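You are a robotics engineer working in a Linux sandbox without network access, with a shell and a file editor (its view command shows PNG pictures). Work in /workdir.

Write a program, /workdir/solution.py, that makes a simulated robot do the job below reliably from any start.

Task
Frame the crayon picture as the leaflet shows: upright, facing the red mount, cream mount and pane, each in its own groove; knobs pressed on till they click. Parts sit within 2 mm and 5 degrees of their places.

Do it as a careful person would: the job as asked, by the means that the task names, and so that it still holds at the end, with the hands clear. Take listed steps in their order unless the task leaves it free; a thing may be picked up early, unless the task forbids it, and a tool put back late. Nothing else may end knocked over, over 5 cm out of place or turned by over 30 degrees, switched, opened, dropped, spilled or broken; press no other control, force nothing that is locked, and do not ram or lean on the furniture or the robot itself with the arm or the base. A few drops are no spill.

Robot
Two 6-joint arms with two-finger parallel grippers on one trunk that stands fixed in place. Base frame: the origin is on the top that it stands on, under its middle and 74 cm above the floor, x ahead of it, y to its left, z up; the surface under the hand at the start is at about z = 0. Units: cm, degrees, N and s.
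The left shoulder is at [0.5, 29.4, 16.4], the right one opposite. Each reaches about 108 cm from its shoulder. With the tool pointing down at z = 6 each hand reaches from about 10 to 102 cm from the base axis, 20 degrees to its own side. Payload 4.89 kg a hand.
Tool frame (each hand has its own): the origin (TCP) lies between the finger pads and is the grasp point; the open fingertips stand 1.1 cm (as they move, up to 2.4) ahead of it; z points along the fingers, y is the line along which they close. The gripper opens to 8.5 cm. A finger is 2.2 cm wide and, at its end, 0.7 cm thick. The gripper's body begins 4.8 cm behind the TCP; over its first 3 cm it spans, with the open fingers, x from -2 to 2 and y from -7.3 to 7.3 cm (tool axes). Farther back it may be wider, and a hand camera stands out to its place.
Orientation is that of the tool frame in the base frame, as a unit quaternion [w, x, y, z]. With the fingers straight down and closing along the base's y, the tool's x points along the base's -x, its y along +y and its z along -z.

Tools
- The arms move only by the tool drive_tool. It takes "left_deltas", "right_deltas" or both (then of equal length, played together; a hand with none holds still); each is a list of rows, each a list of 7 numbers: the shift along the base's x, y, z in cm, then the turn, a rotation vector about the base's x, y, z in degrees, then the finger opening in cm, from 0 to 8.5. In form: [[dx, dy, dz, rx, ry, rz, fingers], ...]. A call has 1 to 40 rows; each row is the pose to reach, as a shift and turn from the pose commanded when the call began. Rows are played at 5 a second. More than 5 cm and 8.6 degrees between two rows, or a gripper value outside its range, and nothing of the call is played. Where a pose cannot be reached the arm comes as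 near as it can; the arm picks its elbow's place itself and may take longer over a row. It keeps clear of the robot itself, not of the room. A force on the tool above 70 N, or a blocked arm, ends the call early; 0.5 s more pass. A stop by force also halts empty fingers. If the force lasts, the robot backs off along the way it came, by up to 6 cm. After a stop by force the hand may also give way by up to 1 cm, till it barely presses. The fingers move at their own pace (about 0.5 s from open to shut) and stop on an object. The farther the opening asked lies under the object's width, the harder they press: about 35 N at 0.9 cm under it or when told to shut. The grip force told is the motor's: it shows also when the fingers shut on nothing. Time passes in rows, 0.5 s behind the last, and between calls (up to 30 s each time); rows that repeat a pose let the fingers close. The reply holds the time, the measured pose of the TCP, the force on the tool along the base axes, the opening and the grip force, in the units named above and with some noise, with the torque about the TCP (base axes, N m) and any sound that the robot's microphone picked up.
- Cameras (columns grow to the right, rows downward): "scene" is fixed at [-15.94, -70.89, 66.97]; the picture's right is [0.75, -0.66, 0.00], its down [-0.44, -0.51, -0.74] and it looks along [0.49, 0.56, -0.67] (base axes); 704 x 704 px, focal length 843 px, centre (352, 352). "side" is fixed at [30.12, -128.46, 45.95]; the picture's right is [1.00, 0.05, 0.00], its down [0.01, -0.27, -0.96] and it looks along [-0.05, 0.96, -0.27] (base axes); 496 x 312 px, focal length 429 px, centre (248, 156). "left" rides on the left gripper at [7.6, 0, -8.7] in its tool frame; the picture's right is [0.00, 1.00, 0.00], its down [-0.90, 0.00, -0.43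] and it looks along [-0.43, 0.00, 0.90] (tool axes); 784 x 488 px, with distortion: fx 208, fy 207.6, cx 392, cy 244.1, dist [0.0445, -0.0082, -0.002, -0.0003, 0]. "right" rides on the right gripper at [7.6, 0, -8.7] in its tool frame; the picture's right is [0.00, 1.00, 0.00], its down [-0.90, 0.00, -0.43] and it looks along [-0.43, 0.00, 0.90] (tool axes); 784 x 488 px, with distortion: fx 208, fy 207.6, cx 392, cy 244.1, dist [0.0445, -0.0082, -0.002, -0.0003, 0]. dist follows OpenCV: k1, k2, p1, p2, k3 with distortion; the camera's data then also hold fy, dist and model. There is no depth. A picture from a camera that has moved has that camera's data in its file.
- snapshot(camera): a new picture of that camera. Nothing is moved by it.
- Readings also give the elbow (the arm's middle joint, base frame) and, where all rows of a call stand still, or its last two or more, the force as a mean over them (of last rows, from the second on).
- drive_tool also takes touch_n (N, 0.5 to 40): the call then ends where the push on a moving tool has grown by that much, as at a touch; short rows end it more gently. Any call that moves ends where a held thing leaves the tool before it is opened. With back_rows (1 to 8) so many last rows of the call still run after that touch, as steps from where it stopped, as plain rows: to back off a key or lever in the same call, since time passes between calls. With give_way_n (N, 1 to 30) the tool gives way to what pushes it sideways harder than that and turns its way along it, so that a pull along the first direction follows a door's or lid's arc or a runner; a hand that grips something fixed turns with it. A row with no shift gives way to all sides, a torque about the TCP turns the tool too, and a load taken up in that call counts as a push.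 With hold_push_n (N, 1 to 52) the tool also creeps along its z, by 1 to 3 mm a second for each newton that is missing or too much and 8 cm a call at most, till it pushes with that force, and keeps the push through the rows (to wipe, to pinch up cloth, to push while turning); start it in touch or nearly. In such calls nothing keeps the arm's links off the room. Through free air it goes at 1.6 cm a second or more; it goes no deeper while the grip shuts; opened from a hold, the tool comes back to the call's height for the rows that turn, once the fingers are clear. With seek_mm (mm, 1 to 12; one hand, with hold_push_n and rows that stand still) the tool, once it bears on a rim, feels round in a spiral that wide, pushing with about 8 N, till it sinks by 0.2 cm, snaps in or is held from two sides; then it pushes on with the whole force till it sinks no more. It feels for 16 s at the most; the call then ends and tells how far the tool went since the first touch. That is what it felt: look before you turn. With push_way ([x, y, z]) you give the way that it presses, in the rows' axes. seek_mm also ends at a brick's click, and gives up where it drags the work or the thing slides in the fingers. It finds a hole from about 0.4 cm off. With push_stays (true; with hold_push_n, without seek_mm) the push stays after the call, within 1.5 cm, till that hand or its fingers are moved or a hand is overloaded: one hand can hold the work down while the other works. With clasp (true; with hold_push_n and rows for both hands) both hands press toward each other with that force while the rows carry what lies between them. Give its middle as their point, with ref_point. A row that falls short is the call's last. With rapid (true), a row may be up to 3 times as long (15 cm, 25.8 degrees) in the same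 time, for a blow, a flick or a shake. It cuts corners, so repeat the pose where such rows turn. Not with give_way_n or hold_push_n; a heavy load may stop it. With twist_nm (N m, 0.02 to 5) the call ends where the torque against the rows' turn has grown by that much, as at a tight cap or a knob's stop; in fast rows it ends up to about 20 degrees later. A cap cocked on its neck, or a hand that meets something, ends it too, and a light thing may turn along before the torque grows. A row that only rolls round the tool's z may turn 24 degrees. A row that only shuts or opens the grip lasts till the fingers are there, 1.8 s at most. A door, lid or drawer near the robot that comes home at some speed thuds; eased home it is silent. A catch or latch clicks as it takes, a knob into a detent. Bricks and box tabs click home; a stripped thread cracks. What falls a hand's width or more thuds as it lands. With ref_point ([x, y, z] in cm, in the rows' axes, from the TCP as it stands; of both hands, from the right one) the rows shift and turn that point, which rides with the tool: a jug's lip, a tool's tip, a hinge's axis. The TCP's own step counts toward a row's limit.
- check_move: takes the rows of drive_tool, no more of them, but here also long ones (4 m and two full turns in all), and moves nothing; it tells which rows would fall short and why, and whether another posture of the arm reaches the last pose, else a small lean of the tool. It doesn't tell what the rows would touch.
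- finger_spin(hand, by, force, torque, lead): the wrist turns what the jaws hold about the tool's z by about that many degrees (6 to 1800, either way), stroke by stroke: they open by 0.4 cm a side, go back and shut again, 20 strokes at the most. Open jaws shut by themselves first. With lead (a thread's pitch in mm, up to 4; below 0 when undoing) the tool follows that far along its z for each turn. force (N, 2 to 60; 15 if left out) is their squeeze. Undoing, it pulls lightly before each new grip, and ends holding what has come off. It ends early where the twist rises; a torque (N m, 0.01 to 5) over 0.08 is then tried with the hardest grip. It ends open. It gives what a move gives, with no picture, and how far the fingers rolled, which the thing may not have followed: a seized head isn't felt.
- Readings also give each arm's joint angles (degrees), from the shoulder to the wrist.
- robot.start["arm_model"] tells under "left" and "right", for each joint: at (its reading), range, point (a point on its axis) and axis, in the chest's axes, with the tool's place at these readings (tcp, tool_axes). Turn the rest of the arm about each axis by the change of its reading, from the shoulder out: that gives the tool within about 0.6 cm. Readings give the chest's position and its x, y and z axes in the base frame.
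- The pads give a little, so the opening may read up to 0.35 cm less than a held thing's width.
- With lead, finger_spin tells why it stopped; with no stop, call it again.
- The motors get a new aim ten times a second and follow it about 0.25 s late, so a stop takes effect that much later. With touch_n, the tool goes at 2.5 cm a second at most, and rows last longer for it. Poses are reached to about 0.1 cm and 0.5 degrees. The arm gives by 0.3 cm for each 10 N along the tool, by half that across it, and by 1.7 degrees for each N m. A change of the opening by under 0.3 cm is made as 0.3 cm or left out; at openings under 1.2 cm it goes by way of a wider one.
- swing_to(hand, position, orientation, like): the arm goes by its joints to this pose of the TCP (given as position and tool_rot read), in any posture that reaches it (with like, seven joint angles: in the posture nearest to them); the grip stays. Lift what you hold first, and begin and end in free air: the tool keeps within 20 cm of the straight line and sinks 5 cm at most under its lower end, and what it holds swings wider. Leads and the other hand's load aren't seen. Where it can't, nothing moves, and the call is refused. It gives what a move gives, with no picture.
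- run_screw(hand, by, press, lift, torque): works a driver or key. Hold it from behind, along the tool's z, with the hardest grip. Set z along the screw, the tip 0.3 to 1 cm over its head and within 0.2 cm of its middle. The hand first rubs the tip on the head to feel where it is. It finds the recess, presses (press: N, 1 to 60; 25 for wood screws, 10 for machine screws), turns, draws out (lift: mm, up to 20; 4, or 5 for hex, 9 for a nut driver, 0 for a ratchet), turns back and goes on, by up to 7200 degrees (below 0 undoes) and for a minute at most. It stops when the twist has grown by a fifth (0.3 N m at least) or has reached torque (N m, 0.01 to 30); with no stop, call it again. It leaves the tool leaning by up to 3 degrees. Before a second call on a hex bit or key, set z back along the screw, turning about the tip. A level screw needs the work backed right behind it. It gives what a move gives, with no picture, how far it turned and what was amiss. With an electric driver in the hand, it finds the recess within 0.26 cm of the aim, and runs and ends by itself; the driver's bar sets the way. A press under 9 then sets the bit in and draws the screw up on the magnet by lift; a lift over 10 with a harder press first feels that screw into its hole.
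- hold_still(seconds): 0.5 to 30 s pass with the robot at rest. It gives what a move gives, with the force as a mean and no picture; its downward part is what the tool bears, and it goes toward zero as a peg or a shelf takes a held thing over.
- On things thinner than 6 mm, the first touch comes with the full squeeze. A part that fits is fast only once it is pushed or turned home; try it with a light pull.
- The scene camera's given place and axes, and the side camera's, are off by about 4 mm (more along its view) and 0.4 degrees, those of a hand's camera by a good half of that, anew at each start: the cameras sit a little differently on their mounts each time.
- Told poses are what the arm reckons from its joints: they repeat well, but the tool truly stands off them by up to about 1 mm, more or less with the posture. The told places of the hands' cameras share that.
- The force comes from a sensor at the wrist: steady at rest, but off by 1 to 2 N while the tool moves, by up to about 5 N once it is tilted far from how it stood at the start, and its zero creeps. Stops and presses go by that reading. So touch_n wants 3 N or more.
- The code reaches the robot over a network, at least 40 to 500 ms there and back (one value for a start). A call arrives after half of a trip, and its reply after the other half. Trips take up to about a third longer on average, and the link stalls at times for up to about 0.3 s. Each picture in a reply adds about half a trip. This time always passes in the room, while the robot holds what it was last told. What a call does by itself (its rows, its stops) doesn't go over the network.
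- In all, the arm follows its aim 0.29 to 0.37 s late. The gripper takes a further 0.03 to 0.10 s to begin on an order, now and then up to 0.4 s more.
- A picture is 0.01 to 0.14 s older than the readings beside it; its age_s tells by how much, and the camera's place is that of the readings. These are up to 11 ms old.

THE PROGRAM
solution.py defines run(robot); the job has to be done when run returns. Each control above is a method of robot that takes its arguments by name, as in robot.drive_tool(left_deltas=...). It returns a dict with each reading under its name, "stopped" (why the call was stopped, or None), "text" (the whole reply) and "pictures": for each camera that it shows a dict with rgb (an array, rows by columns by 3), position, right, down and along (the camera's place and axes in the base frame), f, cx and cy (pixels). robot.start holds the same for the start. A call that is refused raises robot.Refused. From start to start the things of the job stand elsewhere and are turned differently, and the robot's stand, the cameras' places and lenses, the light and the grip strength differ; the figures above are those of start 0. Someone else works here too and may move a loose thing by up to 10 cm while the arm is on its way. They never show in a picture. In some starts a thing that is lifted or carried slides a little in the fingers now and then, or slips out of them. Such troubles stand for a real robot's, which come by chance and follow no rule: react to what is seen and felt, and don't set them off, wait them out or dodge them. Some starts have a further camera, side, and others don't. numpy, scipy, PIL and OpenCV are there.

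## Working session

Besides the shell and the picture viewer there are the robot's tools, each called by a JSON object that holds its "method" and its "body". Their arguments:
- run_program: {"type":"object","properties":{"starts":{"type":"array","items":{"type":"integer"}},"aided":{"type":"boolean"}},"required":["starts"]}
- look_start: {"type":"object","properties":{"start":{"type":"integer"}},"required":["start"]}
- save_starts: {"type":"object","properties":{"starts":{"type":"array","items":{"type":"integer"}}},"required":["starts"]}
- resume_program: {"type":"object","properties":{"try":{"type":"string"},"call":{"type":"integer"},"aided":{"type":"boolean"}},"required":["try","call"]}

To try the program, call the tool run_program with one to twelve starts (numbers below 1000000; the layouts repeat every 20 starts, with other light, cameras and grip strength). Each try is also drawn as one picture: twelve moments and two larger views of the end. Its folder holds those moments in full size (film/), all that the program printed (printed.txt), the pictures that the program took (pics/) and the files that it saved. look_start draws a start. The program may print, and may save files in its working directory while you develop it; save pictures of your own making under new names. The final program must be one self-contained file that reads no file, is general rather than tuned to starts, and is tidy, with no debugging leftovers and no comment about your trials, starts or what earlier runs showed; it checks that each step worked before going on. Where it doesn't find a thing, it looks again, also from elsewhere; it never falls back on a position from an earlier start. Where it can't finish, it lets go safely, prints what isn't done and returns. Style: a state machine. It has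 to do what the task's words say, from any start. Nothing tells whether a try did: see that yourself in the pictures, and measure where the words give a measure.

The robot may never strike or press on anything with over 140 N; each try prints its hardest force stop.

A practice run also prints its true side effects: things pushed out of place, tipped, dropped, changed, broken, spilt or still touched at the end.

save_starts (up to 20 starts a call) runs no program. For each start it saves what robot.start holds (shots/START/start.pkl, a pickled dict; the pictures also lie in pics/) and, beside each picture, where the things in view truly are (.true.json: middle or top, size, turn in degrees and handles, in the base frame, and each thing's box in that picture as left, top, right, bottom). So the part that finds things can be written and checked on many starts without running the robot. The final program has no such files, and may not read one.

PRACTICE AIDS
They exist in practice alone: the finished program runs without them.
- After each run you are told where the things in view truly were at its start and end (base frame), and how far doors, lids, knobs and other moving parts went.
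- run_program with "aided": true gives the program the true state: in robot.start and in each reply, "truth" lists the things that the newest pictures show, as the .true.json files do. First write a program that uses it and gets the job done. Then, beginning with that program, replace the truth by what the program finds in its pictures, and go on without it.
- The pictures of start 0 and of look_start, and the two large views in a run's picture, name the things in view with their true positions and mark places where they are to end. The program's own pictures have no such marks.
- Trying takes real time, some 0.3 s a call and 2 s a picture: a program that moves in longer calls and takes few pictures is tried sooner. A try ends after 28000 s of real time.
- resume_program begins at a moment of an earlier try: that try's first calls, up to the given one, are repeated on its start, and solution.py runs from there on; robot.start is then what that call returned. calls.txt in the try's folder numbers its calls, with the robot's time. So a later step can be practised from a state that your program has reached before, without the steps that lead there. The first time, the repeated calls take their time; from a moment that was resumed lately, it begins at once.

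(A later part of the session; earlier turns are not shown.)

```bash
cd /workdir; cat src/f_rig.py
```

```text
# --------------------------------------------------------------------------
# Moving and looking
# --------------------------------------------------------------------------

ROOM_MARGIN, LOAD_MARGIN, OWN_MARGIN, ARM_MARGIN = 1.2, 0.5, 4.3, 4.0
SAG = 2.0  # by which a carried part may slide down in the fingers
FARTHEST_X = 68.0
DOWN = turn(y=180)
PARKING = ((46, 33, 40), (52, 38, 42), (54, 46, 44), (44, 52, 42), (40, 28, 46), (30, 62, 42))


def split_pose(pose):
    """A tool pose as x, y, z, the two parts of its swing from straight down, and its yaw."""
    axis = np.cross(-UP, pose[:3, 2])
    swing = axis[:2] / max(np.linalg.norm(axis), 1e-9) * np.degrees(np.arccos(np.clip(-pose[2, 2], -1, 1)))
    return np.r_[pose[:3, 3], swing, yaw_of(turn(*-swing) @ pose @ inverse(DOWN))]


def join_pose(values):
    return rigid(values[:3]) @ turn(*values[3:5]) @ turn(z=values[5]) @ DOWN


def strides(waypoints, shift_step, turn_step):
    """Tool poses along a chain of split poses, easing in and out of each leg."""
    poses = []
    for start, end in zip(waypoints, waypoints[1:]):
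        size = max(np.linalg.norm((end - start)[:3]) / shift_step,
                   (np.linalg.norm((end - start)[3:5]) + abs(end[5] - start[5])) / turn_step)
        if size > 1e-3:
            speeds = np.r_[0.5, np.ones(int(size)), 0.5]
            poses += [join_pose(start + (end - start) * t) for t in np.cumsum(speeds) / speeds.sum()]
    return poses


class Rig:
    """The robot with its latest readings, and what is known of the things around it."""

    def __init__(self, robot):
        self.robot, self.reading, self.things, self.clicks = robot, robot.start, [], 0
        self.mounts = {hand: Unknown(CAMERA_MOUNT) for hand in HANDS}
        self.grips = {hand: min(self.opening(hand), 8.5) for hand in HANDS}
        self.shoulders = {hand: np.add(robot.start["arm_model"][hand]["point"][0], robot.start["chest position"])
                          for hand in HANDS}

    # Readings

    def tool(self, hand):
        w, x, y, z = self.reading[hand + "_tool_rot"]
        return rigid(self.reading[hand + "_position"], Rotation.from_quat([x, y, z, w]).as_matrix())

    def tools(self):
        return {hand: self.tool(hand) for hand in HANDS}

    def opening(self, hand):
        return self.reading[hand + "_grip_width"]

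    def force(self, hand):
        return np.array(self.reading[hand + "_ft_force"])

    def load(self, hand):
        return next((thing for thing in self.things if thing.parent == hand), None)

    def look(self, hand):
        picture = self.robot.snapshot(camera=hand)["pictures"][hand]
        axes = Rotation.from_matrix(np.c_[picture["right"], picture["down"], picture["along"]]).as_matrix()
        tools = self.tools()
        tools[hand][:3, :3] = axes @ CAMERA_MOUNT[:3, :3].T
        return View(picture, hand, tools, {h: self.opening(h) for h in HANDS}, self.mounts[hand])

    # Plain moves

    def rows(self, hand, poses, start):
        return [[float(v) for v in (*(pose[:3, 3] - start[:3, 3]), *rotvec(pose[:3, :3] @ start[:3, :3].T),
                                    self.grips[hand])] for pose in poses]

    def drive(self, hand, poses, grip=None, **options):
        """Play the poses; returns why the robot stopped early, or None."""
        if grip is not None:
            self.grips[hand] = grip
        poses, start = list(poses) + [poses[-1]], self.tool(hand)
        while poses:
            turned = [np.linalg.norm(gap(start, pose)[3:]) > 160 for pose in poses[:40]]
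            count = turned.index(True) if any(turned) else len(turned)
            self.reading = self.robot.drive_tool(**{hand + "_deltas": self.rows(hand, poses[:count], start)}, **options)
            self.clicks += bool(re.search(r"heard:.*(snap|click)", self.reading["text"]))
            if self.reading["stopped"]:
                return self.reading["stopped"]
            poses, start = poses[count:], poses[count - 1]
        return None

    def straight(self, hand, goal, step=1.5, **options):
        """Go in a straight line, step cm a row."""
        start, end = split_pose(self.tool(hand)), split_pose(goal)
        end[5] = start[5] + wrap(end[5] - start[5])
        return self.drive(hand, strides([start, end], step, 4) or [goal], **options)

    def settle(self, hand, goal, point=(0, 0, 0)):
        """Take out the little by which a move misses its goal, at a point given in the tool frame."""
        for _ in range(6):
            tool = self.tool(hand)
            miss = carry(goal, point) - carry(tool, point)
            if np.abs(gap(tool, goal)[3:]).max() > 0.5:
                self.straight(hand, goal)
            elif np.abs(miss * (1, 1, 0.4)).max() > 0.05:
                self.drive(hand, [shift(*0.7 * miss) @ tool])
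            else:
                break

    def lower(self, hand, depth, step, force):
        """Go straight down, step cm a row; True if a touch of that force ended the move."""
        count = int(np.ceil(max(depth, 0.01) / step))
        poses = [shift(z=-depth * (row + 1) / count) @ self.tool(hand) for row in range(count)]
        return self.drive(hand, poses, touch_n=force) is not None

    def lift(self, hand, height, step=1.0, **options):
        return self.straight(hand, shift(z=height) @ self.tool(hand), step, **options)

    def back_off(self, hand, distance, **options):
        return self.straight(hand, self.tool(hand) @ shift(z=-distance), 1.0, **options)

    def set_grip(self, hand, opening):
        self.drive(hand, [self.tool(hand)] * 3, opening)

    # Moves that keep clear of things

    def posture(self, hand, tool=None, opening=None):
        return Posture(self.shoulders[hand], self.tool(hand) if tool is None else tool,
                       self.opening(hand) if opening is None else opening)

    def others(self, hand):
        """Spheres over the other arm and what it holds."""
        other, load = OTHER[hand], self.load(OTHER[hand])
        posture = self.posture(other)
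        held = [place_spheres(load.world(self.tools()), load.shape.spheres())] if load else []
        return np.vstack([posture.spheres, posture.pads] + held)

    def room(self, spheres, but=None):
        """How far the spheres are from the table and from all things that no hand holds."""
        gaps = [box_gap(spheres, thing.world(), thing.shape.bulk) for thing in self.things
                if thing is not but and thing.parent not in HANDS]
        return min(gaps + [(spheres[:, 2] - spheres[:, 3]).min()])

    def clearance(self, hand, tool, opening, others=None, load=None, working_on=None, margin=ROOM_MARGIN):
        """The room to spare (cm) with the tool at a pose; load is spheres in the tool frame.

        With working_on, that thing and the finger pads are left out: they are meant to touch.
        """
        posture = self.posture(hand, tool, opening)
        if not posture.reached:
            return -99.0
        body = posture.spheres if working_on else np.vstack([posture.spheres, posture.pads])
        spare = [posture.own_gap() - OWN_MARGIN, FARTHEST_X - (body[:, 0] + body[:, 3]).max()]
        moving = body[4:] + (0, 0, 0, margin)
        if load is not None:
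            load = place_spheres(tool, load)
            spare.append(sphere_gap(load, posture.root) - 2.0)
            moving = np.vstack([moving, load + (0, 0, 0, LOAD_MARGIN), load + (0, 0, -SAG, LOAD_MARGIN)])
            body = np.vstack([body, load])
        if others is not None:
            spare.append(sphere_gap(body, others) - ARM_MARGIN)
        return min(spare + [self.room(moving, working_on)])

    def route(self, hand, goal, opening=None):
        """A chain of split poses that leads the hand clear of everything to goal, or None."""
        opening = max(self.opening(hand), opening or 0)
        others, thing = self.others(hand), self.load(hand)
        load = place_spheres(thing.pose, thing.shape.spheres()) if thing else None
        start, end = split_pose(self.tool(hand)), split_pose(goal)
        first, last = self.posture(hand), self.posture(hand, goal)
        sweep = SIDE[hand] * (last.heading - first.heading) - (last.roll - first.roll)
        end[5] = start[5] + sweep + wrap(end[5] - start[5] - sweep)

        def spare(pose):
            return self.clearance(hand, pose, opening, others, load)

        ends = [(pose, max(spare(pose), -5.0)) for pose in (self.tool(hand), goal)]
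        if ends[1][1] < -0.6:
            return None

        def least(pose):
            """Straight above a tight end, the way may be as tight as there."""
            aside = [np.linalg.norm((pose - at)[:2, 3]) + np.linalg.norm(gap(at, pose)[3:]) / 8 for at, _ in ends]
            return min(0.0, *(room + 0.5 * away for (_, room), away in zip(ends, aside))) - 0.1

        chance = np.random.default_rng(1)
        chains = [[start, end]]
        heights = [max(start[2], end[2]) + rise for rise in (0, 4, 8, 13, 19, 26)]
        for height in heights:
            chains.append([start, np.r_[start[:2], height, start[3:]], np.r_[end[:2], height, end[3:]], end])
        for index in range(40):
            _, up, over, _ = chains[1 + index % len(heights)]
            via = (up + over) / 2 + chance.normal(0, 1, 6) * (10, 10, 3, 8, 8, 20)
            chains.append([start, up, via, over, end] if index % 3 else [start, via, end])
        for chain in chains:
            poses = strides(chain, 1.5, 6)
            order = np.argsort(np.arange(len(poses)) % 5, kind="stable")
            if all(spare(poses[i]) >= least(poses[i]) for i in order):
                return chain
        return None

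    def travel(self, hand, goal, grip=None):
        """Go to a pose through free air; False if there is no clear way."""
        chain = self.route(hand, goal, grip)
        if chain is None:
            return False
        pace = (2.5, 6.0) if self.load(hand) else (4.0, 8.0)
        stopped = self.drive(hand, strides(chain, *pace) or [goal], grip)
        off = gap(self.tool(hand), goal)
        if stopped or np.linalg.norm(off[:3]) > 0.6 or np.linalg.norm(off[3:]) > 2:
            raise Trouble(f"the {hand} arm did not arrive ({stopped or 'it fell short'})")
        return True

    def travel_to_any(self, hand, goals, grip=None):
        return any(self.travel(hand, goal, grip) for goal in goals)

    def park(self, hand, keep_off=()):
        """Take a hand out of the way, and off the other arm's postures that are to come."""
        others = np.vstack([self.others(hand)] + [posture.spheres for posture in keep_off])
        poses = [hand_pose((x, SIDE[hand] * y, z), 0) for x, y, z in PARKING]
        poses = [pose for pose in poses if self.clearance(hand, pose, 8.5) > 0]
        poses.sort(key=lambda pose: -min(sphere_gap(self.posture(hand, pose).spheres, others), 9))
        if not self.travel_to_any(hand, poses):
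            raise Trouble(f"the {hand} arm has no clear way aside")

    def vantages(self, hand, points, facings, distance, keep_off=None):
        """Clear poses, best first, whose camera sees all the points from about one of the facings."""
        chance, count, centre = np.random.default_rng(2), 12000, np.mean(points, axis=0)
        facings = np.array(facings, float) / np.linalg.norm(facings, axis=1, keepdims=True)
        wanted = facings[chance.integers(len(facings), size=count)]
        ways = wanted + chance.normal(0, 1, (count, 3)) * chance.uniform(0.05, 0.5, (count, 1))
        ways /= np.linalg.norm(ways, axis=1, keepdims=True)
        ranges = distance * chance.uniform(0.9, 1.5, count)
        swings = chance.normal(0, 1, (count, 3)) * (1, 1, 0) * chance.uniform(0, 30, (count, 1))
        yaws = chance.uniform(-180, 180, (count, 1)) * UP
        axes = (Rotation.from_rotvec(swings, degrees=True) * Rotation.from_rotvec(yaws, degrees=True)).as_matrix()
        axes = axes @ DOWN[:3, :3]
        eyes = centre + ways * ranges[:, None]
        seen = (np.array(points)[None] - eyes[:, None]) @ (axes @ CAMERA_MOUNT[:3, :3])
        across, down = (seen[..., i] / np.maximum(seen[..., 2], 1e-6) for i in (0, 1))
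        fits = np.all((np.abs(across) < 1.2) & (down > -0.95) & (down < 0.08), axis=1)
        cost = (np.degrees(np.arccos(np.clip(np.sum(ways * wanted, 1), -1, 1))) + 40 * ranges / distance
                + 0.3 * np.linalg.norm(swings, axis=1) + 10 * np.abs(across).max(1))
        others = self.others(hand) if keep_off is None else keep_off
        order = np.flatnonzero(fits)[np.argsort(cost[fits])]
        found = 0
        for index in order[:1500]:
            pose = rigid(eyes[index] - axes[index] @ CAMERA_MOUNT[:3, 3], axes[index])
            if abs(self.posture(hand, pose).roll) < 150 and self.clearance(hand, pose, self.opening(hand), others) > 1.5:
                yield pose
                found += 1
                if found == 8:
                    return
```

```bash
cd /workdir; cat src/g_scout.py
```

```text
# --------------------------------------------------------------------------
# Keeping track of the things
# --------------------------------------------------------------------------

LEVEL = np.array([1, 1, 0, 0, 0, 0.0])
TURNED = np.array([0, 0, 0, 0, 0, 1.0])
POSTURE_ERROR = np.array([0.08, 0.08, 0.08, 0.1, 0.1, 0.1])
FREE_SIGMA, FREE_STRIDE = np.array([0.4, 0.4, 0.4, 4, 4, 4]), np.array([1, 1, 1, 6, 6, 6.0])
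PADS, SLIDES = shift(z=1.4), np.array([1, 0, 1, 0, 1, 0])
HELD_SIGMA = np.array([0.25, 0.03, 0.2, 0.4, 1.2, 0.4])
OVERVIEWS = (((42, 32, 38, 0), (38, 8, 38, 0)), ((36, 24, 42, 0), (46, 14, 36, -40)), ((48, 34, 44, 25), (32, 4, 42, 0)))


class Lost(Trouble):
    """A thing is not where it was last seen."""

    def __init__(self, thing):
        super().__init__(f"the {thing.name} is not where it was")
        self.thing = thing


def face_points(heights, half=6.0):
    return grid(np.linspace(-half, half, 9), 0, heights)


def sky(picture, views):
    """How much sky the picture has where it should; a face that is not seen counts as neither way."""
    views = [view for view in views if inverse(view.seen(picture))[1, 3] > 4]
    share = colour_share("sky", picture, face_points((9.5, 10.2, 10.9)), views, [])
    return 0.2 if share is None else share


def flips(part):
    """The part's pose, and the three that fill the same box the other ways round."""
    return [part.pose @ about(part.shape.centre, turn(*axis)) for axis in np.vstack([np.zeros(3), 180 * np.eye(3)])]


def between_pads(part):
    """The nearest pose in the tool frame in which a held part lies square between the pads."""
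    across = part.pose[:3, np.abs(part.pose[1, :3]).argmax()]
    square = Rotation.align_vectors([(0, 1, 0)], [across * np.sign(across[1])])[0].as_matrix()
    pose = about(PADS, rigid(rotation=square)) @ part.pose
    return shift(y=-(pose @ part.shape.centre)[1, 3]) @ pose


class Scout:
    """Looks for the things with the hands' cameras."""

    def __init__(self, rig):
        self.rig, self.rounds, self.slots = rig, 0, []

    def overview(self):
        """Pictures of the whole table, from other places each time."""
        rig, views = self.rig, []
        for hand in HANDS:
            if not rig.things:
                rig.lift(hand, max(38 - rig.tool(hand)[2, 3], 0), 4)
            rig.park(hand)
        for hand in HANDS:
            for x, y, z, yaw in OVERVIEWS[self.rounds % len(OVERVIEWS)]:
                rig.travel(hand, hand_pose((x, SIDE[hand] * y, z), SIDE[hand] * yaw))
                views.append(rig.look(hand))
                views[-1].offset.expect(POSTURE_ERROR)
            rig.park(hand)
        self.rounds += 1
        return views

    def look_at(self, hand, points, facings, distance):
        """A list with a picture of the points from about one of the facings, if the hand can get there."""
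        if not self.rig.travel_to_any(hand, self.rig.vantages(hand, points, facings, distance)):
            return []
        view = self.rig.look(hand)
        view.offset.expect(POSTURE_ERROR)
        return [view]

    def fit(self, thing, views, sigma, spread=None):
        """Fit a thing where it was or, if clearly better, within spread; returns a score from 0 to 1."""
        things, starts, fits = self.rig.things, [thing.pose], []
        if spread is not None:
            search(thing, views, things, spread)
            starts.append(thing.pose)
        for start, bonus in zip(starts, (0.04, 0)):
            thing.pose = start
            thing.expect(sigma)
            fits.append((refine([thing], views, things)[0] + bonus, thing.pose, start))
        _, thing.pose, thing.guess = max(fits, key=lambda fit: fit[0])
        return refine([thing], views, things, (0.8,))[0] * min(2 * looks_right(thing, views, things), 1)

    def fit_best(self, thing, starts, views, sigma, spread=None):
        """Fit a thing from each of several starts, of which the first is the likeliest; returns the best score."""
        fits = []
        for index, thing.pose in enumerate(starts):
            fits.append((self.fit(thing, views, sigma, spread) + 0.03 * (index == 0), thing.pose))
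        score, thing.pose = max(fits, key=lambda fit: fit[0])
        thing.expect(sigma)
        return score

    def track(self, thing, views, sigma, spread, least=0.4):
        """Bring a thing's pose up to date."""
        before = thing.pose
        if self.fit(thing, views, sigma, spread) < least:
            thing.pose = before
            raise Lost(thing)

    def sightings(self, name, top, yaws, count, rest=np.eye(4)):
        """Things of one shape anywhere on the table, as pairs of a score and the thing, best first."""
        found = [Thing(name, pose) for pose in top.candidates(SHAPES[name], rest, yaws, count)]
        scores = [self.fit(thing, top.views, LEVEL + 3 * TURNED, LEVEL + 4 * TURNED) for thing in found]
        return sorted(((s, t) for s, t in zip(scores, found) if s > 0.42), key=lambda pair: -pair[0])

    def survey(self):
        """Find the foot, the leaflet and the two boards with what they bear."""
        self.rig.things = []
        top = TopView(self.overview())
        found = {name: self.sightings(name, top, np.arange(*span, 3), count) for name, span, count in
                 (("foot", (0, 180), 3), ("leaflet", (-45, 46), 2), ("board", (0, 180), 6))}
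        for name, sightings in found.items():
            if not sightings:
                raise Trouble(f"no {name} is to be seen")
        boards = [(score, Thing("board", board.pose @ turn(z=yaw))) for score, board in found["board"] for yaw in (0, 180)]

        def cradled(board):
            return [Thing(name, pose, board) for name, pose in CRADLES]

        def slotted(board):
            return [Thing("pane", pose, board) for pose in SLOTS]

        def parts_score(score, board):
            return score * np.mean([looks_right(part, top.views, []) for part in cradled(board)])

        def sheets_score(score, board):
            for sheet in (sheets := slotted(board)):
                sheet.expect((0.2, 0.1, 0, 3, 0, 0))
            return score * np.mean(refine(sheets, top.views, []))

        parts_board = max(boards, key=lambda pair: parts_score(*pair))[1]
        boards = [pair for pair in boards if np.linalg.norm(gap(pair[1].pose, parts_board.pose)[:3]) > 22]
        if not boards:
            raise Trouble("only one board is to be seen")
        sheet_board = max(boards, key=lambda pair: sheets_score(*pair))[1]
        self.rig.things = [found["foot"][0][1], found["leaflet"][0][1], parts_board, sheet_board,
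                           *cradled(parts_board), *slotted(sheet_board)]
        self.slots = [Thing("slot", pose, sheet_board) for pose in SLOTS]

    def calibrate(self, hand, foot):
        """Find how a camera sits on its hand, from pictures of the foot at several turns and heights."""
        rig, views = self.rig, []
        rig.park(OTHER[hand], [rig.posture(hand, hand_pose(foot.pose[:3, 3] + (0, 0, 20), 0))])
        for yaw, height in ((80, 22), (0, 12), (-90, 24), (-160, 14)):
            goals = [hand_pose((*foot.pose[:2, 3], height + rise), SIDE[hand] * yaw) @ shift(x=-4)
                     for rise in (0, 4, 8, 13)]
            if rig.travel_to_any(hand, goals):
                views.append(rig.look(hand))
        if len(views) < 3:
            raise Trouble("the foot cannot be looked at from enough sides")
        for view in views:
            view.offset.expect(POSTURE_ERROR / 2)
        mount = rig.mounts[hand]
        mount.pose = CAMERA_MOUNT
        mount.expect((0.3, 0.3, 0.3, 0.4, 0.4, 0.4))
        fitted = [thing for thing in rig.things if thing.name in ("foot", "board")]
        for thing in fitted:
            thing.expect((0.5, 0.5, 0.03, 0, 0, 1))
        refine(fitted, views, rig.things, (4, 3, 2, 1.2, 0.8))
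        mount.expect(np.zeros(6))
        if min(Trace(view, foot, rig.things, 6).support() for view in views) < 0.4:
            raise Lost(foot)

    def name_sheets(self, sheets):
        """Tell the four sheets apart by their looks, and give each the picture's facing."""
        rig, board, views = self.rig, sheets[0].parent, []
        hand = "left" if board.pose[1, 3] > 0 else "right"
        corners = carry(board.pose, grid((-8.5, 8.5), (-10.5, 8.1), 12))
        for side in (1, -1):
            views += self.look_at(hand, corners, [board.pose[:3, :3] @ (0, side, 1.1)], 24)
        if not views:
            raise Trouble("the sheets cannot be looked at")
        self.track(board, views, 0.5 * LEVEL + TURNED, LEVEL + 2 * TURNED)
        for sheet in sheets:
            self.track(sheet, views, (0.2, 0.1, 0.04, 2, 0, 0.5), (0.3, 0.2, 0, 5, 0, 0), least=0.25)

        def share(colour, sheet, points):
            return colour_share(colour, sheet, points, views, []) or 0.0

        def drawing(sheet, yaw):
            return sky(Thing("picture", sheet.world() @ turn(z=yaw)), views)

        def framed(sheet):
            window = Thing("cream mount", sheet.pose, board)
            window.shape = Shape(window.shape.lines)
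            return support(window, [Trace(view, window, [], 6) for view in views])

        scores = [(1 - share("wood", s, face_points((3, 4.5, 6))) + max(drawing(s, 0), drawing(s, 180)) - framed(s),
                   3 * share("red", s, face_points(11.4)), 2 * framed(s), 0) for s in sheets]
        names = max(itertools.permutations(range(4)), key=lambda order: sum(s[i] for s, i in zip(scores, order)))
        picture = sheets[names.index(0)]
        facing = 0 if drawing(picture, 0) > drawing(picture, 180) else 180
        for sheet, index in zip(sheets, names):
            sheet.name, sheet.shape, sheet.pose = SHEETS[index], SHAPES[SHEETS[index]], sheet.pose @ turn(z=facing)

    def relocate(self, views):
        """Find the foot, the boards and the leaflet again, wherever they have been moved."""
        top = TopView(views)
        for thing in self.rig.things:
            if thing.name in ("foot", "board", "leaflet"):
                before, yaws = thing.pose, yaw_of(thing.pose) + np.arange(-60, 61, 3)
                starts = [pose for pose in top.candidates(thing.shape, np.eye(4), yaws, 6) if within(before, pose, 18, 90)]
                if self.fit_best(thing, [before] + starts, views, LEVEL + 3 * TURNED, LEVEL + 4 * TURNED) < 0.35:
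                    thing.pose = before
                    raise Lost(thing)

    def look_around(self, points, distance, count):
        """Slanting pictures of some points from several sides."""
        centre = np.mean(points, axis=0)
        hand = "left" if centre[1] > 0 else "right"
        views, bearings = [], np.radians(50 * self.rounds + np.arange(count) * 360 / count)
        for bearing in bearings:
            views += self.look_at(hand, points, [(np.cos(bearing), np.sin(bearing), 1.2)], distance)
        return views

    def find(self, part, views, likely):
        """Find a part however it lies; likely lists poses where it may well be."""
        shape, known = part.shape, [thing for thing in self.rig.things if thing is not part] + self.slots
        near = carry(part.world() @ shape.centre, (0, 0, 0)) * (1, 1, 0)
        views = views + self.look_around(near + grid((-7, 7), (-7, 7), 4), 27, 3)
        poses = np.concatenate([likely, resting_poses(shape, near, 150000)])
        guesses = hunt(shape, [Evidence(view, known) for view in views], poses, shape.centre, FREE_STRIDE, 5)
        before = part.world()
        part.parent, part.pivot = None, shape.centre
        fits = [(self.fit_best(part, [guess], views, FREE_SIGMA), part.pose) for guess in guesses + likely]
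        for _, part.pose in sorted(fits, key=lambda fit: -fit[0])[:2]:
            if self.look_closely(part, known) > 0.5:
                return
        part.pose = before
        raise Lost(part)

    def look_closely(self, part, known):
        """Fit a part in all six ways to close pictures, and tell which way round it is; returns the score."""
        shape = part.shape
        views = self.look_around(carry(part.pose, shape.corners), 11 + 0.6 * np.ptp(shape.corners, axis=0).max(), 3)
        if len(views) < 2:
            return 0.0
        if part.name == "knob":
            centre = rigid(carry(part.pose @ shape.centre, (0, 0, 0)))
            turns = [turn(), turn(x=180)] + [turn(z=yaw) @ turn(x=90) for yaw in range(0, 360, 30)]
            return self.fit_best(part, [centre @ way @ inverse(shape.centre) for way in turns], views,
                                 (0.3, 0.3, 0.3, 8, 8, 0), (0.5, 0.5, 0.5, 0, 0, 0))
        steps = np.random.default_rng(5).normal(0, 1, (6000, 6)) * FREE_STRIDE
        guesses = hunt(shape, [Evidence(view, known) for view in views], part.pose @ about(shape.centre, nudges(steps)),
                       shape.centre, FREE_STRIDE / 2, 3)
        self.fit_best(part, [part.pose] + guesses, views, FREE_SIGMA, FREE_STRIDE * 0.6)
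        if part.name == "post":
            return self.fit_best(part, flips(part), views, FREE_SIGMA, (0.3, 0.3, 3, 0, 0, 0))
        if part.name == "picture":
            part.pose = max(flips(part), key=lambda pose: sky(Thing("picture", pose), views))
        else:
            part.pose = max(flips(part), key=lambda pose: pose[2, 2])
        return self.fit(part, views, FREE_SIGMA)

    def track_held(self, part, views, wide=False):
        """Bring a held part's pose up to date: it may have slid or turned between the pads."""
        part.pose = between_pads(part)
        part.pivot = inverse(part.pose) @ PADS
        if part.name == "knob":
            return self.track(part, views, HELD_SIGMA * (0.6, 1, 0.6, 0, 0, 0), (0.8, 0, 1, 0, 0, 0), least=0.3)
        known = [thing for thing in self.rig.things if thing is not part]
        tool = views[0].tools[part.parent]
        steps = np.random.default_rng(6).normal(0, 1, (6000, 6)) * ((2, 0, 2, 0, 25, 0) if wide else (1, 0, 1.5, 0, 5, 0))
        guesses = hunt(part.shape, [Evidence(view, known) for view in views],
                       tool @ part.pose @ about(part.pivot, nudges(steps)), part.pivot, FREE_STRIDE * SLIDES / 2, 2)
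        before = part.pose
        starts = [before] + [inverse(tool) @ guess for guess in guesses]
        if self.fit_best(part, starts, views, HELD_SIGMA, 4 * HELD_SIGMA * SLIDES) < 0.35:
            part.pose = before
            raise Lost(part)
```

```bash
cd /workdir; cat src/h_plan.py
```

```text
# --------------------------------------------------------------------------
# The frame, and how to take each part to it
# --------------------------------------------------------------------------

@dataclass
class Handling:
    """How one kind of part is put in. Heights count from the part's seat."""
    hover: float    # height at which it is measured and aimed
    entry: float    # height at which it enters its opening
    slack: float    # height from which it may be left to sink in
    push: float     # force that takes it in
    slant: float    # how far the fingers may be from upright
    spins: tuple    # turns of the part that come to the same


POST = Handling(4.4, SOCKET_DEPTH, 0.2, 12, 62, (0,))
SHEET = Handling(17.0, POST_TOP - SOCKET_DEPTH - 0.05, 6.0, 4, 50, (0, 180))
RAIL = Handling(5.0, PEG_TOP - POST_TOP, 0.8, 12, 45, (0, 180))
KNOB = Handling(3.8, PEG_TOP - POST_TOP - RAIL_TOP, 0.4, 10, 22, tuple(range(0, 360, 30)))
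HANDLING = {"post": POST, "rail": RAIL, "knob": KNOB, **dict.fromkeys(SHEETS, SHEET)}

RELEASE_OPENING, SCOOP_OPENING, SLIDE_OPENING = 1.6, 3.0, 4.0
DETOUR_COST = 120


class Frame:
    """The foot with the parts that are in place, and where the next one belongs."""

    def __init__(self, foot):
        self.foot, self.parts = foot, []

    def wanted(self):
        return ORDER[len(self.parts)] if len(self.parts) < len(ORDER) else None

    def picture_spin(self):
        """The turn of the picture on the foot; before it is in, the one that faces the robot."""
        if len(self.parts) > 2:
            return 0 if self.parts[2].pose[1, 1] > 0 else 180
        return 0 if self.foot.pose[0, 1] < 0 else 180

    def seat(self, spin, index=None):
        """The pose on the foot of the next part, or of the one with that place in the order."""
        index = len(self.parts) if index is None else index
        name = ORDER[index]
        if name == "post":
            return turn(z=180 * index) @ shift(-SOCKET_X, 0, FOOT_TOP - SOCKET_DEPTH)
        first, second = (post.pose for post in self.parts[:2])
        if name == "knob":
            return flat(*carry((first, second)[index % 2], (PEG_X, 0, POST_TOP + RAIL_TOP)), spin)
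        front = np.cos(np.radians(spin if name == "picture" else self.picture_spin()))
        x, y = (PEG_X, 0) if name == "rail" else (0.4, front * GROOVES[SHEETS.index(name)])
        start, end = carry(first, (x, y, POST_TOP)), carry(second, (x, -y, POST_TOP))
        middle, yaw = (start + end) / 2, np.degrees(np.arctan2(*(end - start)[1::-1]))
        return flat(*middle[:2], middle[2] if name == "rail" else GROOVE_END, yaw + spin)

    def misfit(self, part, index=None):
        """The six-vector from the nearest of its seats to a part."""
        offs = [gap(self.foot.pose @ self.seat(spin, index) @ part.shape.centre, part.world() @ part.shape.centre)
                for spin in HANDLING[part.name].spins]
        return min(offs, key=np.linalg.norm) * (1, 1, 1, 1, 1, part.name != "knob")

    def fits(self, part, index=None):
        off = self.misfit(part, index)
        return np.linalg.norm(off[:3]) < 0.25 and np.linalg.norm(off[3:]) < 5


@dataclass
class Grasp:
    pose: np.ndarray    # the tool in the part's axes
    width: float        # of the part between the pads
    cost: float


@dataclass
class Pick:
    hand: str
    part: Thing
    grasp: Grasp
    opening: float
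    direct: bool        # whether the grasp also serves at the seat


def slant(tool):
    return 180 - tilt_of(tool)


def both_ways(*amounts):
    return sorted({sign * amount for amount in amounts for sign in (1, -1)}, key=abs)


def sheet_edges():
    """Places along a sheet's edges: their frames, with z outward, the sheet's length behind them and a cost."""
    for quarter, cost in ((0, 0), (90, 20), (180, 10), (270, 20)):
        length, half = (SHEET_TOP, SHEET_HALF) if quarter % 180 == 0 else (2 * SHEET_HALF, SHEET_TOP / 2)
        for along in both_ways(0, 0.35 * half, 0.7 * half):
            yield shift(z=SHEET_TOP / 2) @ turn(y=quarter) @ shift(along, 0, length / 2), length, cost + 9 * abs(along)


def grasps(name):
    """The ways to hold a part. A side is a frame with z toward the hand and y along the closing line."""
    centre, yaws = SHAPES[name].centre, (0, 180)
    if name == "post":
        sides = [(shift(z=11.6), 3.6, 0), (shift(z=11.6) @ turn(z=90), 2.0, 12)]
        depths, leans = (1.0, 0.0), both_ways(0, 10, 20, 30, 40, 50, 60)
    elif name == "rail":
        sides = [(centre @ shift(x) @ turn(x=roll) @ shift(z=rise), width, 4 * abs(x)) for x in both_ways(0, 3, 6)
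                 for roll, rise, width in ((0, 0, 3.6), (90, 1.1, RAIL_TOP), (-90, 1.1, RAIL_TOP))]
        depths, leans = (1.3, 0.5, 0.1), both_ways(0, 10, 20, 35)
    elif name == "knob":
        sides, yaws = [(centre, 2.2, 0)], range(0, 360, 30)
        depths, leans = (0.72, 0.4, 0.15), both_ways(0, 10, 20, 30, *range(45, 181, 15))
    else:
        sides = [(edge @ shift(z=-1), 0.2, cost) for edge, _, cost in sheet_edges()]
        depths, leans = (2.2, 0.8), both_ways(0, 10, 20, 28, 35, 42)
    return [Grasp(side @ hand_pose((0, 0, 0), yaw, lean) @ shift(z=depth - fingertip(width)), width,
                  cost + 15 * (depths[0] - depth) + 0.5 * abs(lean) + 4 * (lean < 0))
            for (side, width, cost), yaw, depth, lean in itertools.product(sides, yaws, depths, leans)]


@dataclass
class Scoop:
    """A finger under the edge of a lying sheet, which it raises about the opposite edge."""
    hand: str
    edge: np.ndarray    # on the sheet's lower edge, x into the sheet and z out of its upper face
    length: float
    roll: float
    dip: float          # of the fingers into the sheet's plane
    reach: float        # of the finger under the sheet

    def hinged(self, angle):
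        return self.edge @ about(shift(self.length), turn(y=angle))

    def tool(self, angle, dip, reach, play=0.0):
        finger = shift(reach - fingertip(SCOOP_OPENING), 0, SCOOP_OPENING / 2 - play) @ turn(y=90) @ turn(z=self.roll)
        return self.hinged(angle) @ turn(y=dip) @ finger

    def entry(self, back=0.0):
        return self.tool(0, self.dip, self.reach - back, 0.2)

    def arc(self, steps):
        """The angles of the sheet and the tool's poses till the sheet stands steep, in line with the fingers."""
        last = max(70 + np.degrees(np.arcsin(self.edge[2, 0])), self.dip)
        return [(angle, self.tool(angle, self.dip * (1 - angle / last), self.reach))
                for angle in np.linspace(0, last, steps + 1)[1:]]


def far_cost(hand, pose):
    return 1.5 * np.clip(-SIDE[hand] * pose[1, 3], 0, 30)


class Planner:
    """Chooses moves that keep the hands clear of everything they are not meant to touch."""

    def __init__(self, rig, frame):
        self.rig, self.frame = rig, frame

    def spare(self, hand, tools, opening, part, margin=ROOM_MARGIN):
        """The least room at some tool poses, capped, and below 0 if one of them will not do."""
        rig, least = self.rig, 1.5
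        for tool in tools:
            if rig.room(place_spheres(tool, pad_spheres(opening)), part) < 0.04:
                return -1.0
            least = min(least, rig.clearance(hand, tool, opening, working_on=part, margin=margin))
            if least < 0 or abs(rig.posture(hand, tool).roll) > 165:
                return -1.0
        return least

    def strain(self, hand, tool, room):
        return 6 * (1.5 - room) + abs(self.rig.posture(hand, tool).roll) / 60

    def release_height(self, tool, width, part):
        """How near its seat the hand can take a part and still open, or None if not near enough."""
        opening = width + RELEASE_OPENING
        spheres = np.vstack([pad_spheres(width), pad_spheres(opening), hand_spheres(opening) + (0, 0, 0, ROOM_MARGIN)])
        heights = np.arange(0, HANDLING[part.name].slack + 0.01, 0.2)

        def clear(height):
            return self.rig.room(place_spheres(shift(z=height) @ tool, spheres), part) > 0.05

        return next(filter(clear, heights)) if clear(heights[-1]) else None

    def fitting(self, hand, part, grasp):
        """The cost and spin of the best way to put a part in with a grasp, or None."""
        handling, frame, options = HANDLING[part.name], self.frame, []
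        for spin in handling.spins if slant(grasp.pose) < handling.slant else ():
            tool = frame.foot.pose @ frame.seat(spin) @ grasp.pose
            height = self.release_height(tool, grasp.width, part)
            if height is not None:
                room = self.spare(hand, [shift(z=h) @ tool for h in (height, handling.hover)],
                                  grasp.width + RELEASE_OPENING, part)
                if room >= 0:
                    unusual = part.name in SHEETS and spin != frame.picture_spin()
                    options.append((self.strain(hand, tool, room) + 2 * height + 12 * unusual, spin))
        return min(options, default=None)

    def pick(self, parts):
        """The best way to take one of the parts as it stands or lies, or None."""
        options, best, least = [], None, np.inf
        for part, grasp in itertools.product(parts, grasps(parts[0].name)):
            tool = part.world() @ grasp.pose
            if slant(tool) < 58 + 3 * tool[2, 3]:
                cost = grasp.cost + 0.5 * slant(tool) + 30 * abs(tool[2, 1])
                options += [(cost + far_cost(hand, tool), hand, part, grasp, tool) for hand in HANDS]
        for cost, hand, part, grasp, tool in sorted(options, key=lambda option: option[0]):
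            if cost > least:
                break
            for opening, cramp in ((grasp.width + 2.4, 0), (grasp.width + 1.1, 10)):
                room = self.spare(hand, [tool @ shift(z=-back) for back in (0, 1.5, 3, 6)], opening, part)
                if room >= 0:
                    fitting = self.fitting(hand, part, grasp)
                    cost += cramp + self.strain(hand, tool, room)
                    cost += fitting[0] if fitting else DETOUR_COST + 0.7 * slant(grasp.pose)
                    if cost < least:
                        best, least = Pick(hand, part, grasp, opening, bool(fitting)), cost
                    break
        return best

    def sweeps_clear(self, part, poses):
        """Whether a part can go through the poses and meet no more than it touches now."""
        spheres = part.shape.spheres()
        rooms = (self.rig.room(place_spheres(pose, spheres), part) for pose in [part.world()] + poses)
        least = min(next(rooms), 0) - 0.25
        return all(room > least for room in rooms)

    def scoop(self, part, pose):
        """The best way to get a finger under a sheet that lies at a pose, or None."""
        options = []
        for (place, length, cost), pitch in itertools.product(sheet_edges(), (40, 48, 58)):
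            place = pose @ place
            inward, up = -place[:3, 2], place[:3, 1] * np.sign(place[2, 1])
            edge = rigid(place[:3, 3] - 0.1 * up, np.c_[inward, np.cross(up, inward), up])
            dip = max(pitch + np.degrees(np.arcsin(inward[2])), 0)
            for reach in (1.6, 1.2, 0.9) if dip < 60 and abs(edge[2, 1]) < 0.4 else ():
                probe = Scoop("left", edge, length, 90, dip, reach)
                if self.rig.room(place_spheres(probe.entry(), pad_spheres(SCOOP_OPENING)), part) > 0.15:
                    options += [(cost + dip - 25 * reach + far_cost(hand, edge), Scoop(hand, edge, length, roll, dip, reach))
                                for hand in HANDS for roll in (90, -90)]
                    break
        for _, scoop in sorted(options, key=lambda option: option[0]):
            angles, tools = zip(*scoop.arc(5))
            tools = [scoop.entry(back) for back in (0, 2, 4)] + list(tools)
            raised = [scoop.hinged(angle) @ inverse(scoop.edge) @ pose for angle in angles]
            if self.spare(scoop.hand, tools, SCOOP_OPENING, part, 0.2) >= 0 and self.sweeps_clear(part, raised):
                return scoop
        return None

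    def slide(self, part):
        """The hand, its pose on a flat sheet and the shortest shift that lets a finger under, or None."""
        pose, centre = part.world(), part.world() @ part.shape.centre

        def borne(point, inset):
            sphere = np.array([[*point[:2], centre[2, 3] - 0.5, 0]])
            return all(self.rig.room(sphere + (x, y, 0, 0), part) < 0 for x, y, _ in grid(*[(-inset, inset)] * 2, 0))

        if abs(pose[2, 1]) < 0.995 or not borne(centre[:3, 3], 0):
            return None
        bars = [pose @ place @ shift(z=-0.6) for place, _, _ in list(sheet_edges())[::5]]
        presses = [hand_pose(bar[:3, 3] + (0, 0, 0.1 + fingertip(SLIDE_OPENING)), yaw_of(bar) + yaw)
                   for bar in bars for yaw in (90, -90)]
        for distance, bearing in itertools.product(np.arange(1.5, 20, 1.5), range(0, 360, 15)):
            way = carry(turn(z=yaw_of(presses[0]) + bearing), (distance, 0, 0))
            moves = [shift(*way * share) for share in np.linspace(0, 1, int(distance / 2) + 2)]
            if not (borne(centre[:3, 3] + way, 1.5) and self.sweeps_clear(part, [move @ pose for move in moves])
                    and self.scoop(part, moves[-1] @ pose) and self.scoop(part, shift(*-0.7 * way / distance) @ moves[-1] @ pose)):
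                continue
            for press, hand in sorted(itertools.product(presses, HANDS), key=lambda pair: far_cost(pair[1], pair[0])):
                tips = [carry(move @ press, (0, y, 0)) for move in (moves[0], moves[-1]) for y in both_ways(2.4)]
                if all(borne(tip, 0.3) for tip in tips) and self.spare(
                        hand, [move @ press for move in moves] + [shift(z=6) @ press], SLIDE_OPENING, part) >= 0:
                    return hand, press, way
        return None

    def meetings(self, hand, part):
        """Poses in the air at which the other hand can take a sheet, each with a grasp that serves at the seat."""
        rig, taker, chance, options = self.rig, OTHER[hand], np.random.default_rng(7), []
        fit = [grasp for grasp in grasps(part.name) if grasp.cost < 26 and self.fitting(taker, part, grasp)]
        for axes in Rotation.random(6000 if fit else 0, chance).as_matrix():
            pose = rigid(chance.uniform((28, -18, 24), (52, 18, 42)), axes) @ inverse(part.shape.centre)
            grasp = fit[chance.integers(len(fit))]
            slants = slant(pose @ inverse(part.pose)), slant(pose @ grasp.pose)
            if max(slants) < 100:
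                options.append((sum(slants) + 3 * grasp.cost, pose @ inverse(part.pose), pose @ grasp.pose, grasp))
        load = place_spheres(part.pose, part.shape.spheres())
        for _, giving, taking, grasp in sorted(options, key=lambda option: option[0]):
            givers = [rig.posture(hand, giving @ shift(z=-back), 2.6) for back in (0, 5)]
            others = np.vstack([np.vstack([giver.spheres, giver.pads]) for giver in givers])
            if (all(giver.reached and abs(giver.roll) < 160 for giver in givers)
                    and abs(rig.posture(taker, taking).roll) < 160
                    and all(rig.clearance(taker, taking @ shift(z=-back), 2.6, others) > 0.3 for back in (0, 9))
                    and all(rig.clearance(hand, giving @ shift(z=-back), 2.6, load=load) > 0.5 for back in (0, 5))):
                yield giving, grasp

    def restings(self, hand, part, width):
        """Tool poses that set a held part on a free piece of the table, as upright as they can."""
        tool = hand_pose((0, 0, 0), 0)
        axis = np.cross((tool @ part.pose)[:3, 2], UP)
        axis = axis / np.linalg.norm(axis) if np.linalg.norm(axis) > 0.01 else tool[:3, 1]
        tilt, spheres = tilt_of(tool @ part.pose), place_spheres(part.pose, part.shape.spheres())
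        places = grid(np.arange(14, 56, 3), np.arange(-51, 52, 3), 4.6)
        places = [place for place in places if self.rig.room(np.array([[*place, 4.5]])) > 0]
        places.sort(key=lambda place: np.linalg.norm(place[:2] - (36, 16 * SIDE[hand])))
        for left in (0, 90) if part.name == "post" else range(0, 181, 15):
            for place, yaw in itertools.product(places[:60] if abs(tilt - left) < 58 else (), range(0, 360, 45)):
                pose = turn(z=yaw) @ turn(*axis * (tilt - left)) @ tool
                middle, corners = carry(pose @ part.pose @ part.shape.centre, (0, 0, 0)), carry(pose @ part.pose, part.shape.corners)
                pose = shift(*(place - middle)[:2], -corners[:, 2].min()) @ pose
                around = place_spheres(pose, spheres) * (1, 1, 0, 0) + (0, 0, 4.6, 4.5)
                if self.rig.room(around) > 0 and self.spare(hand, [pose, pose @ shift(z=-4)], width + 1.0, part, 0.5) >= 0:
                    yield pose
```

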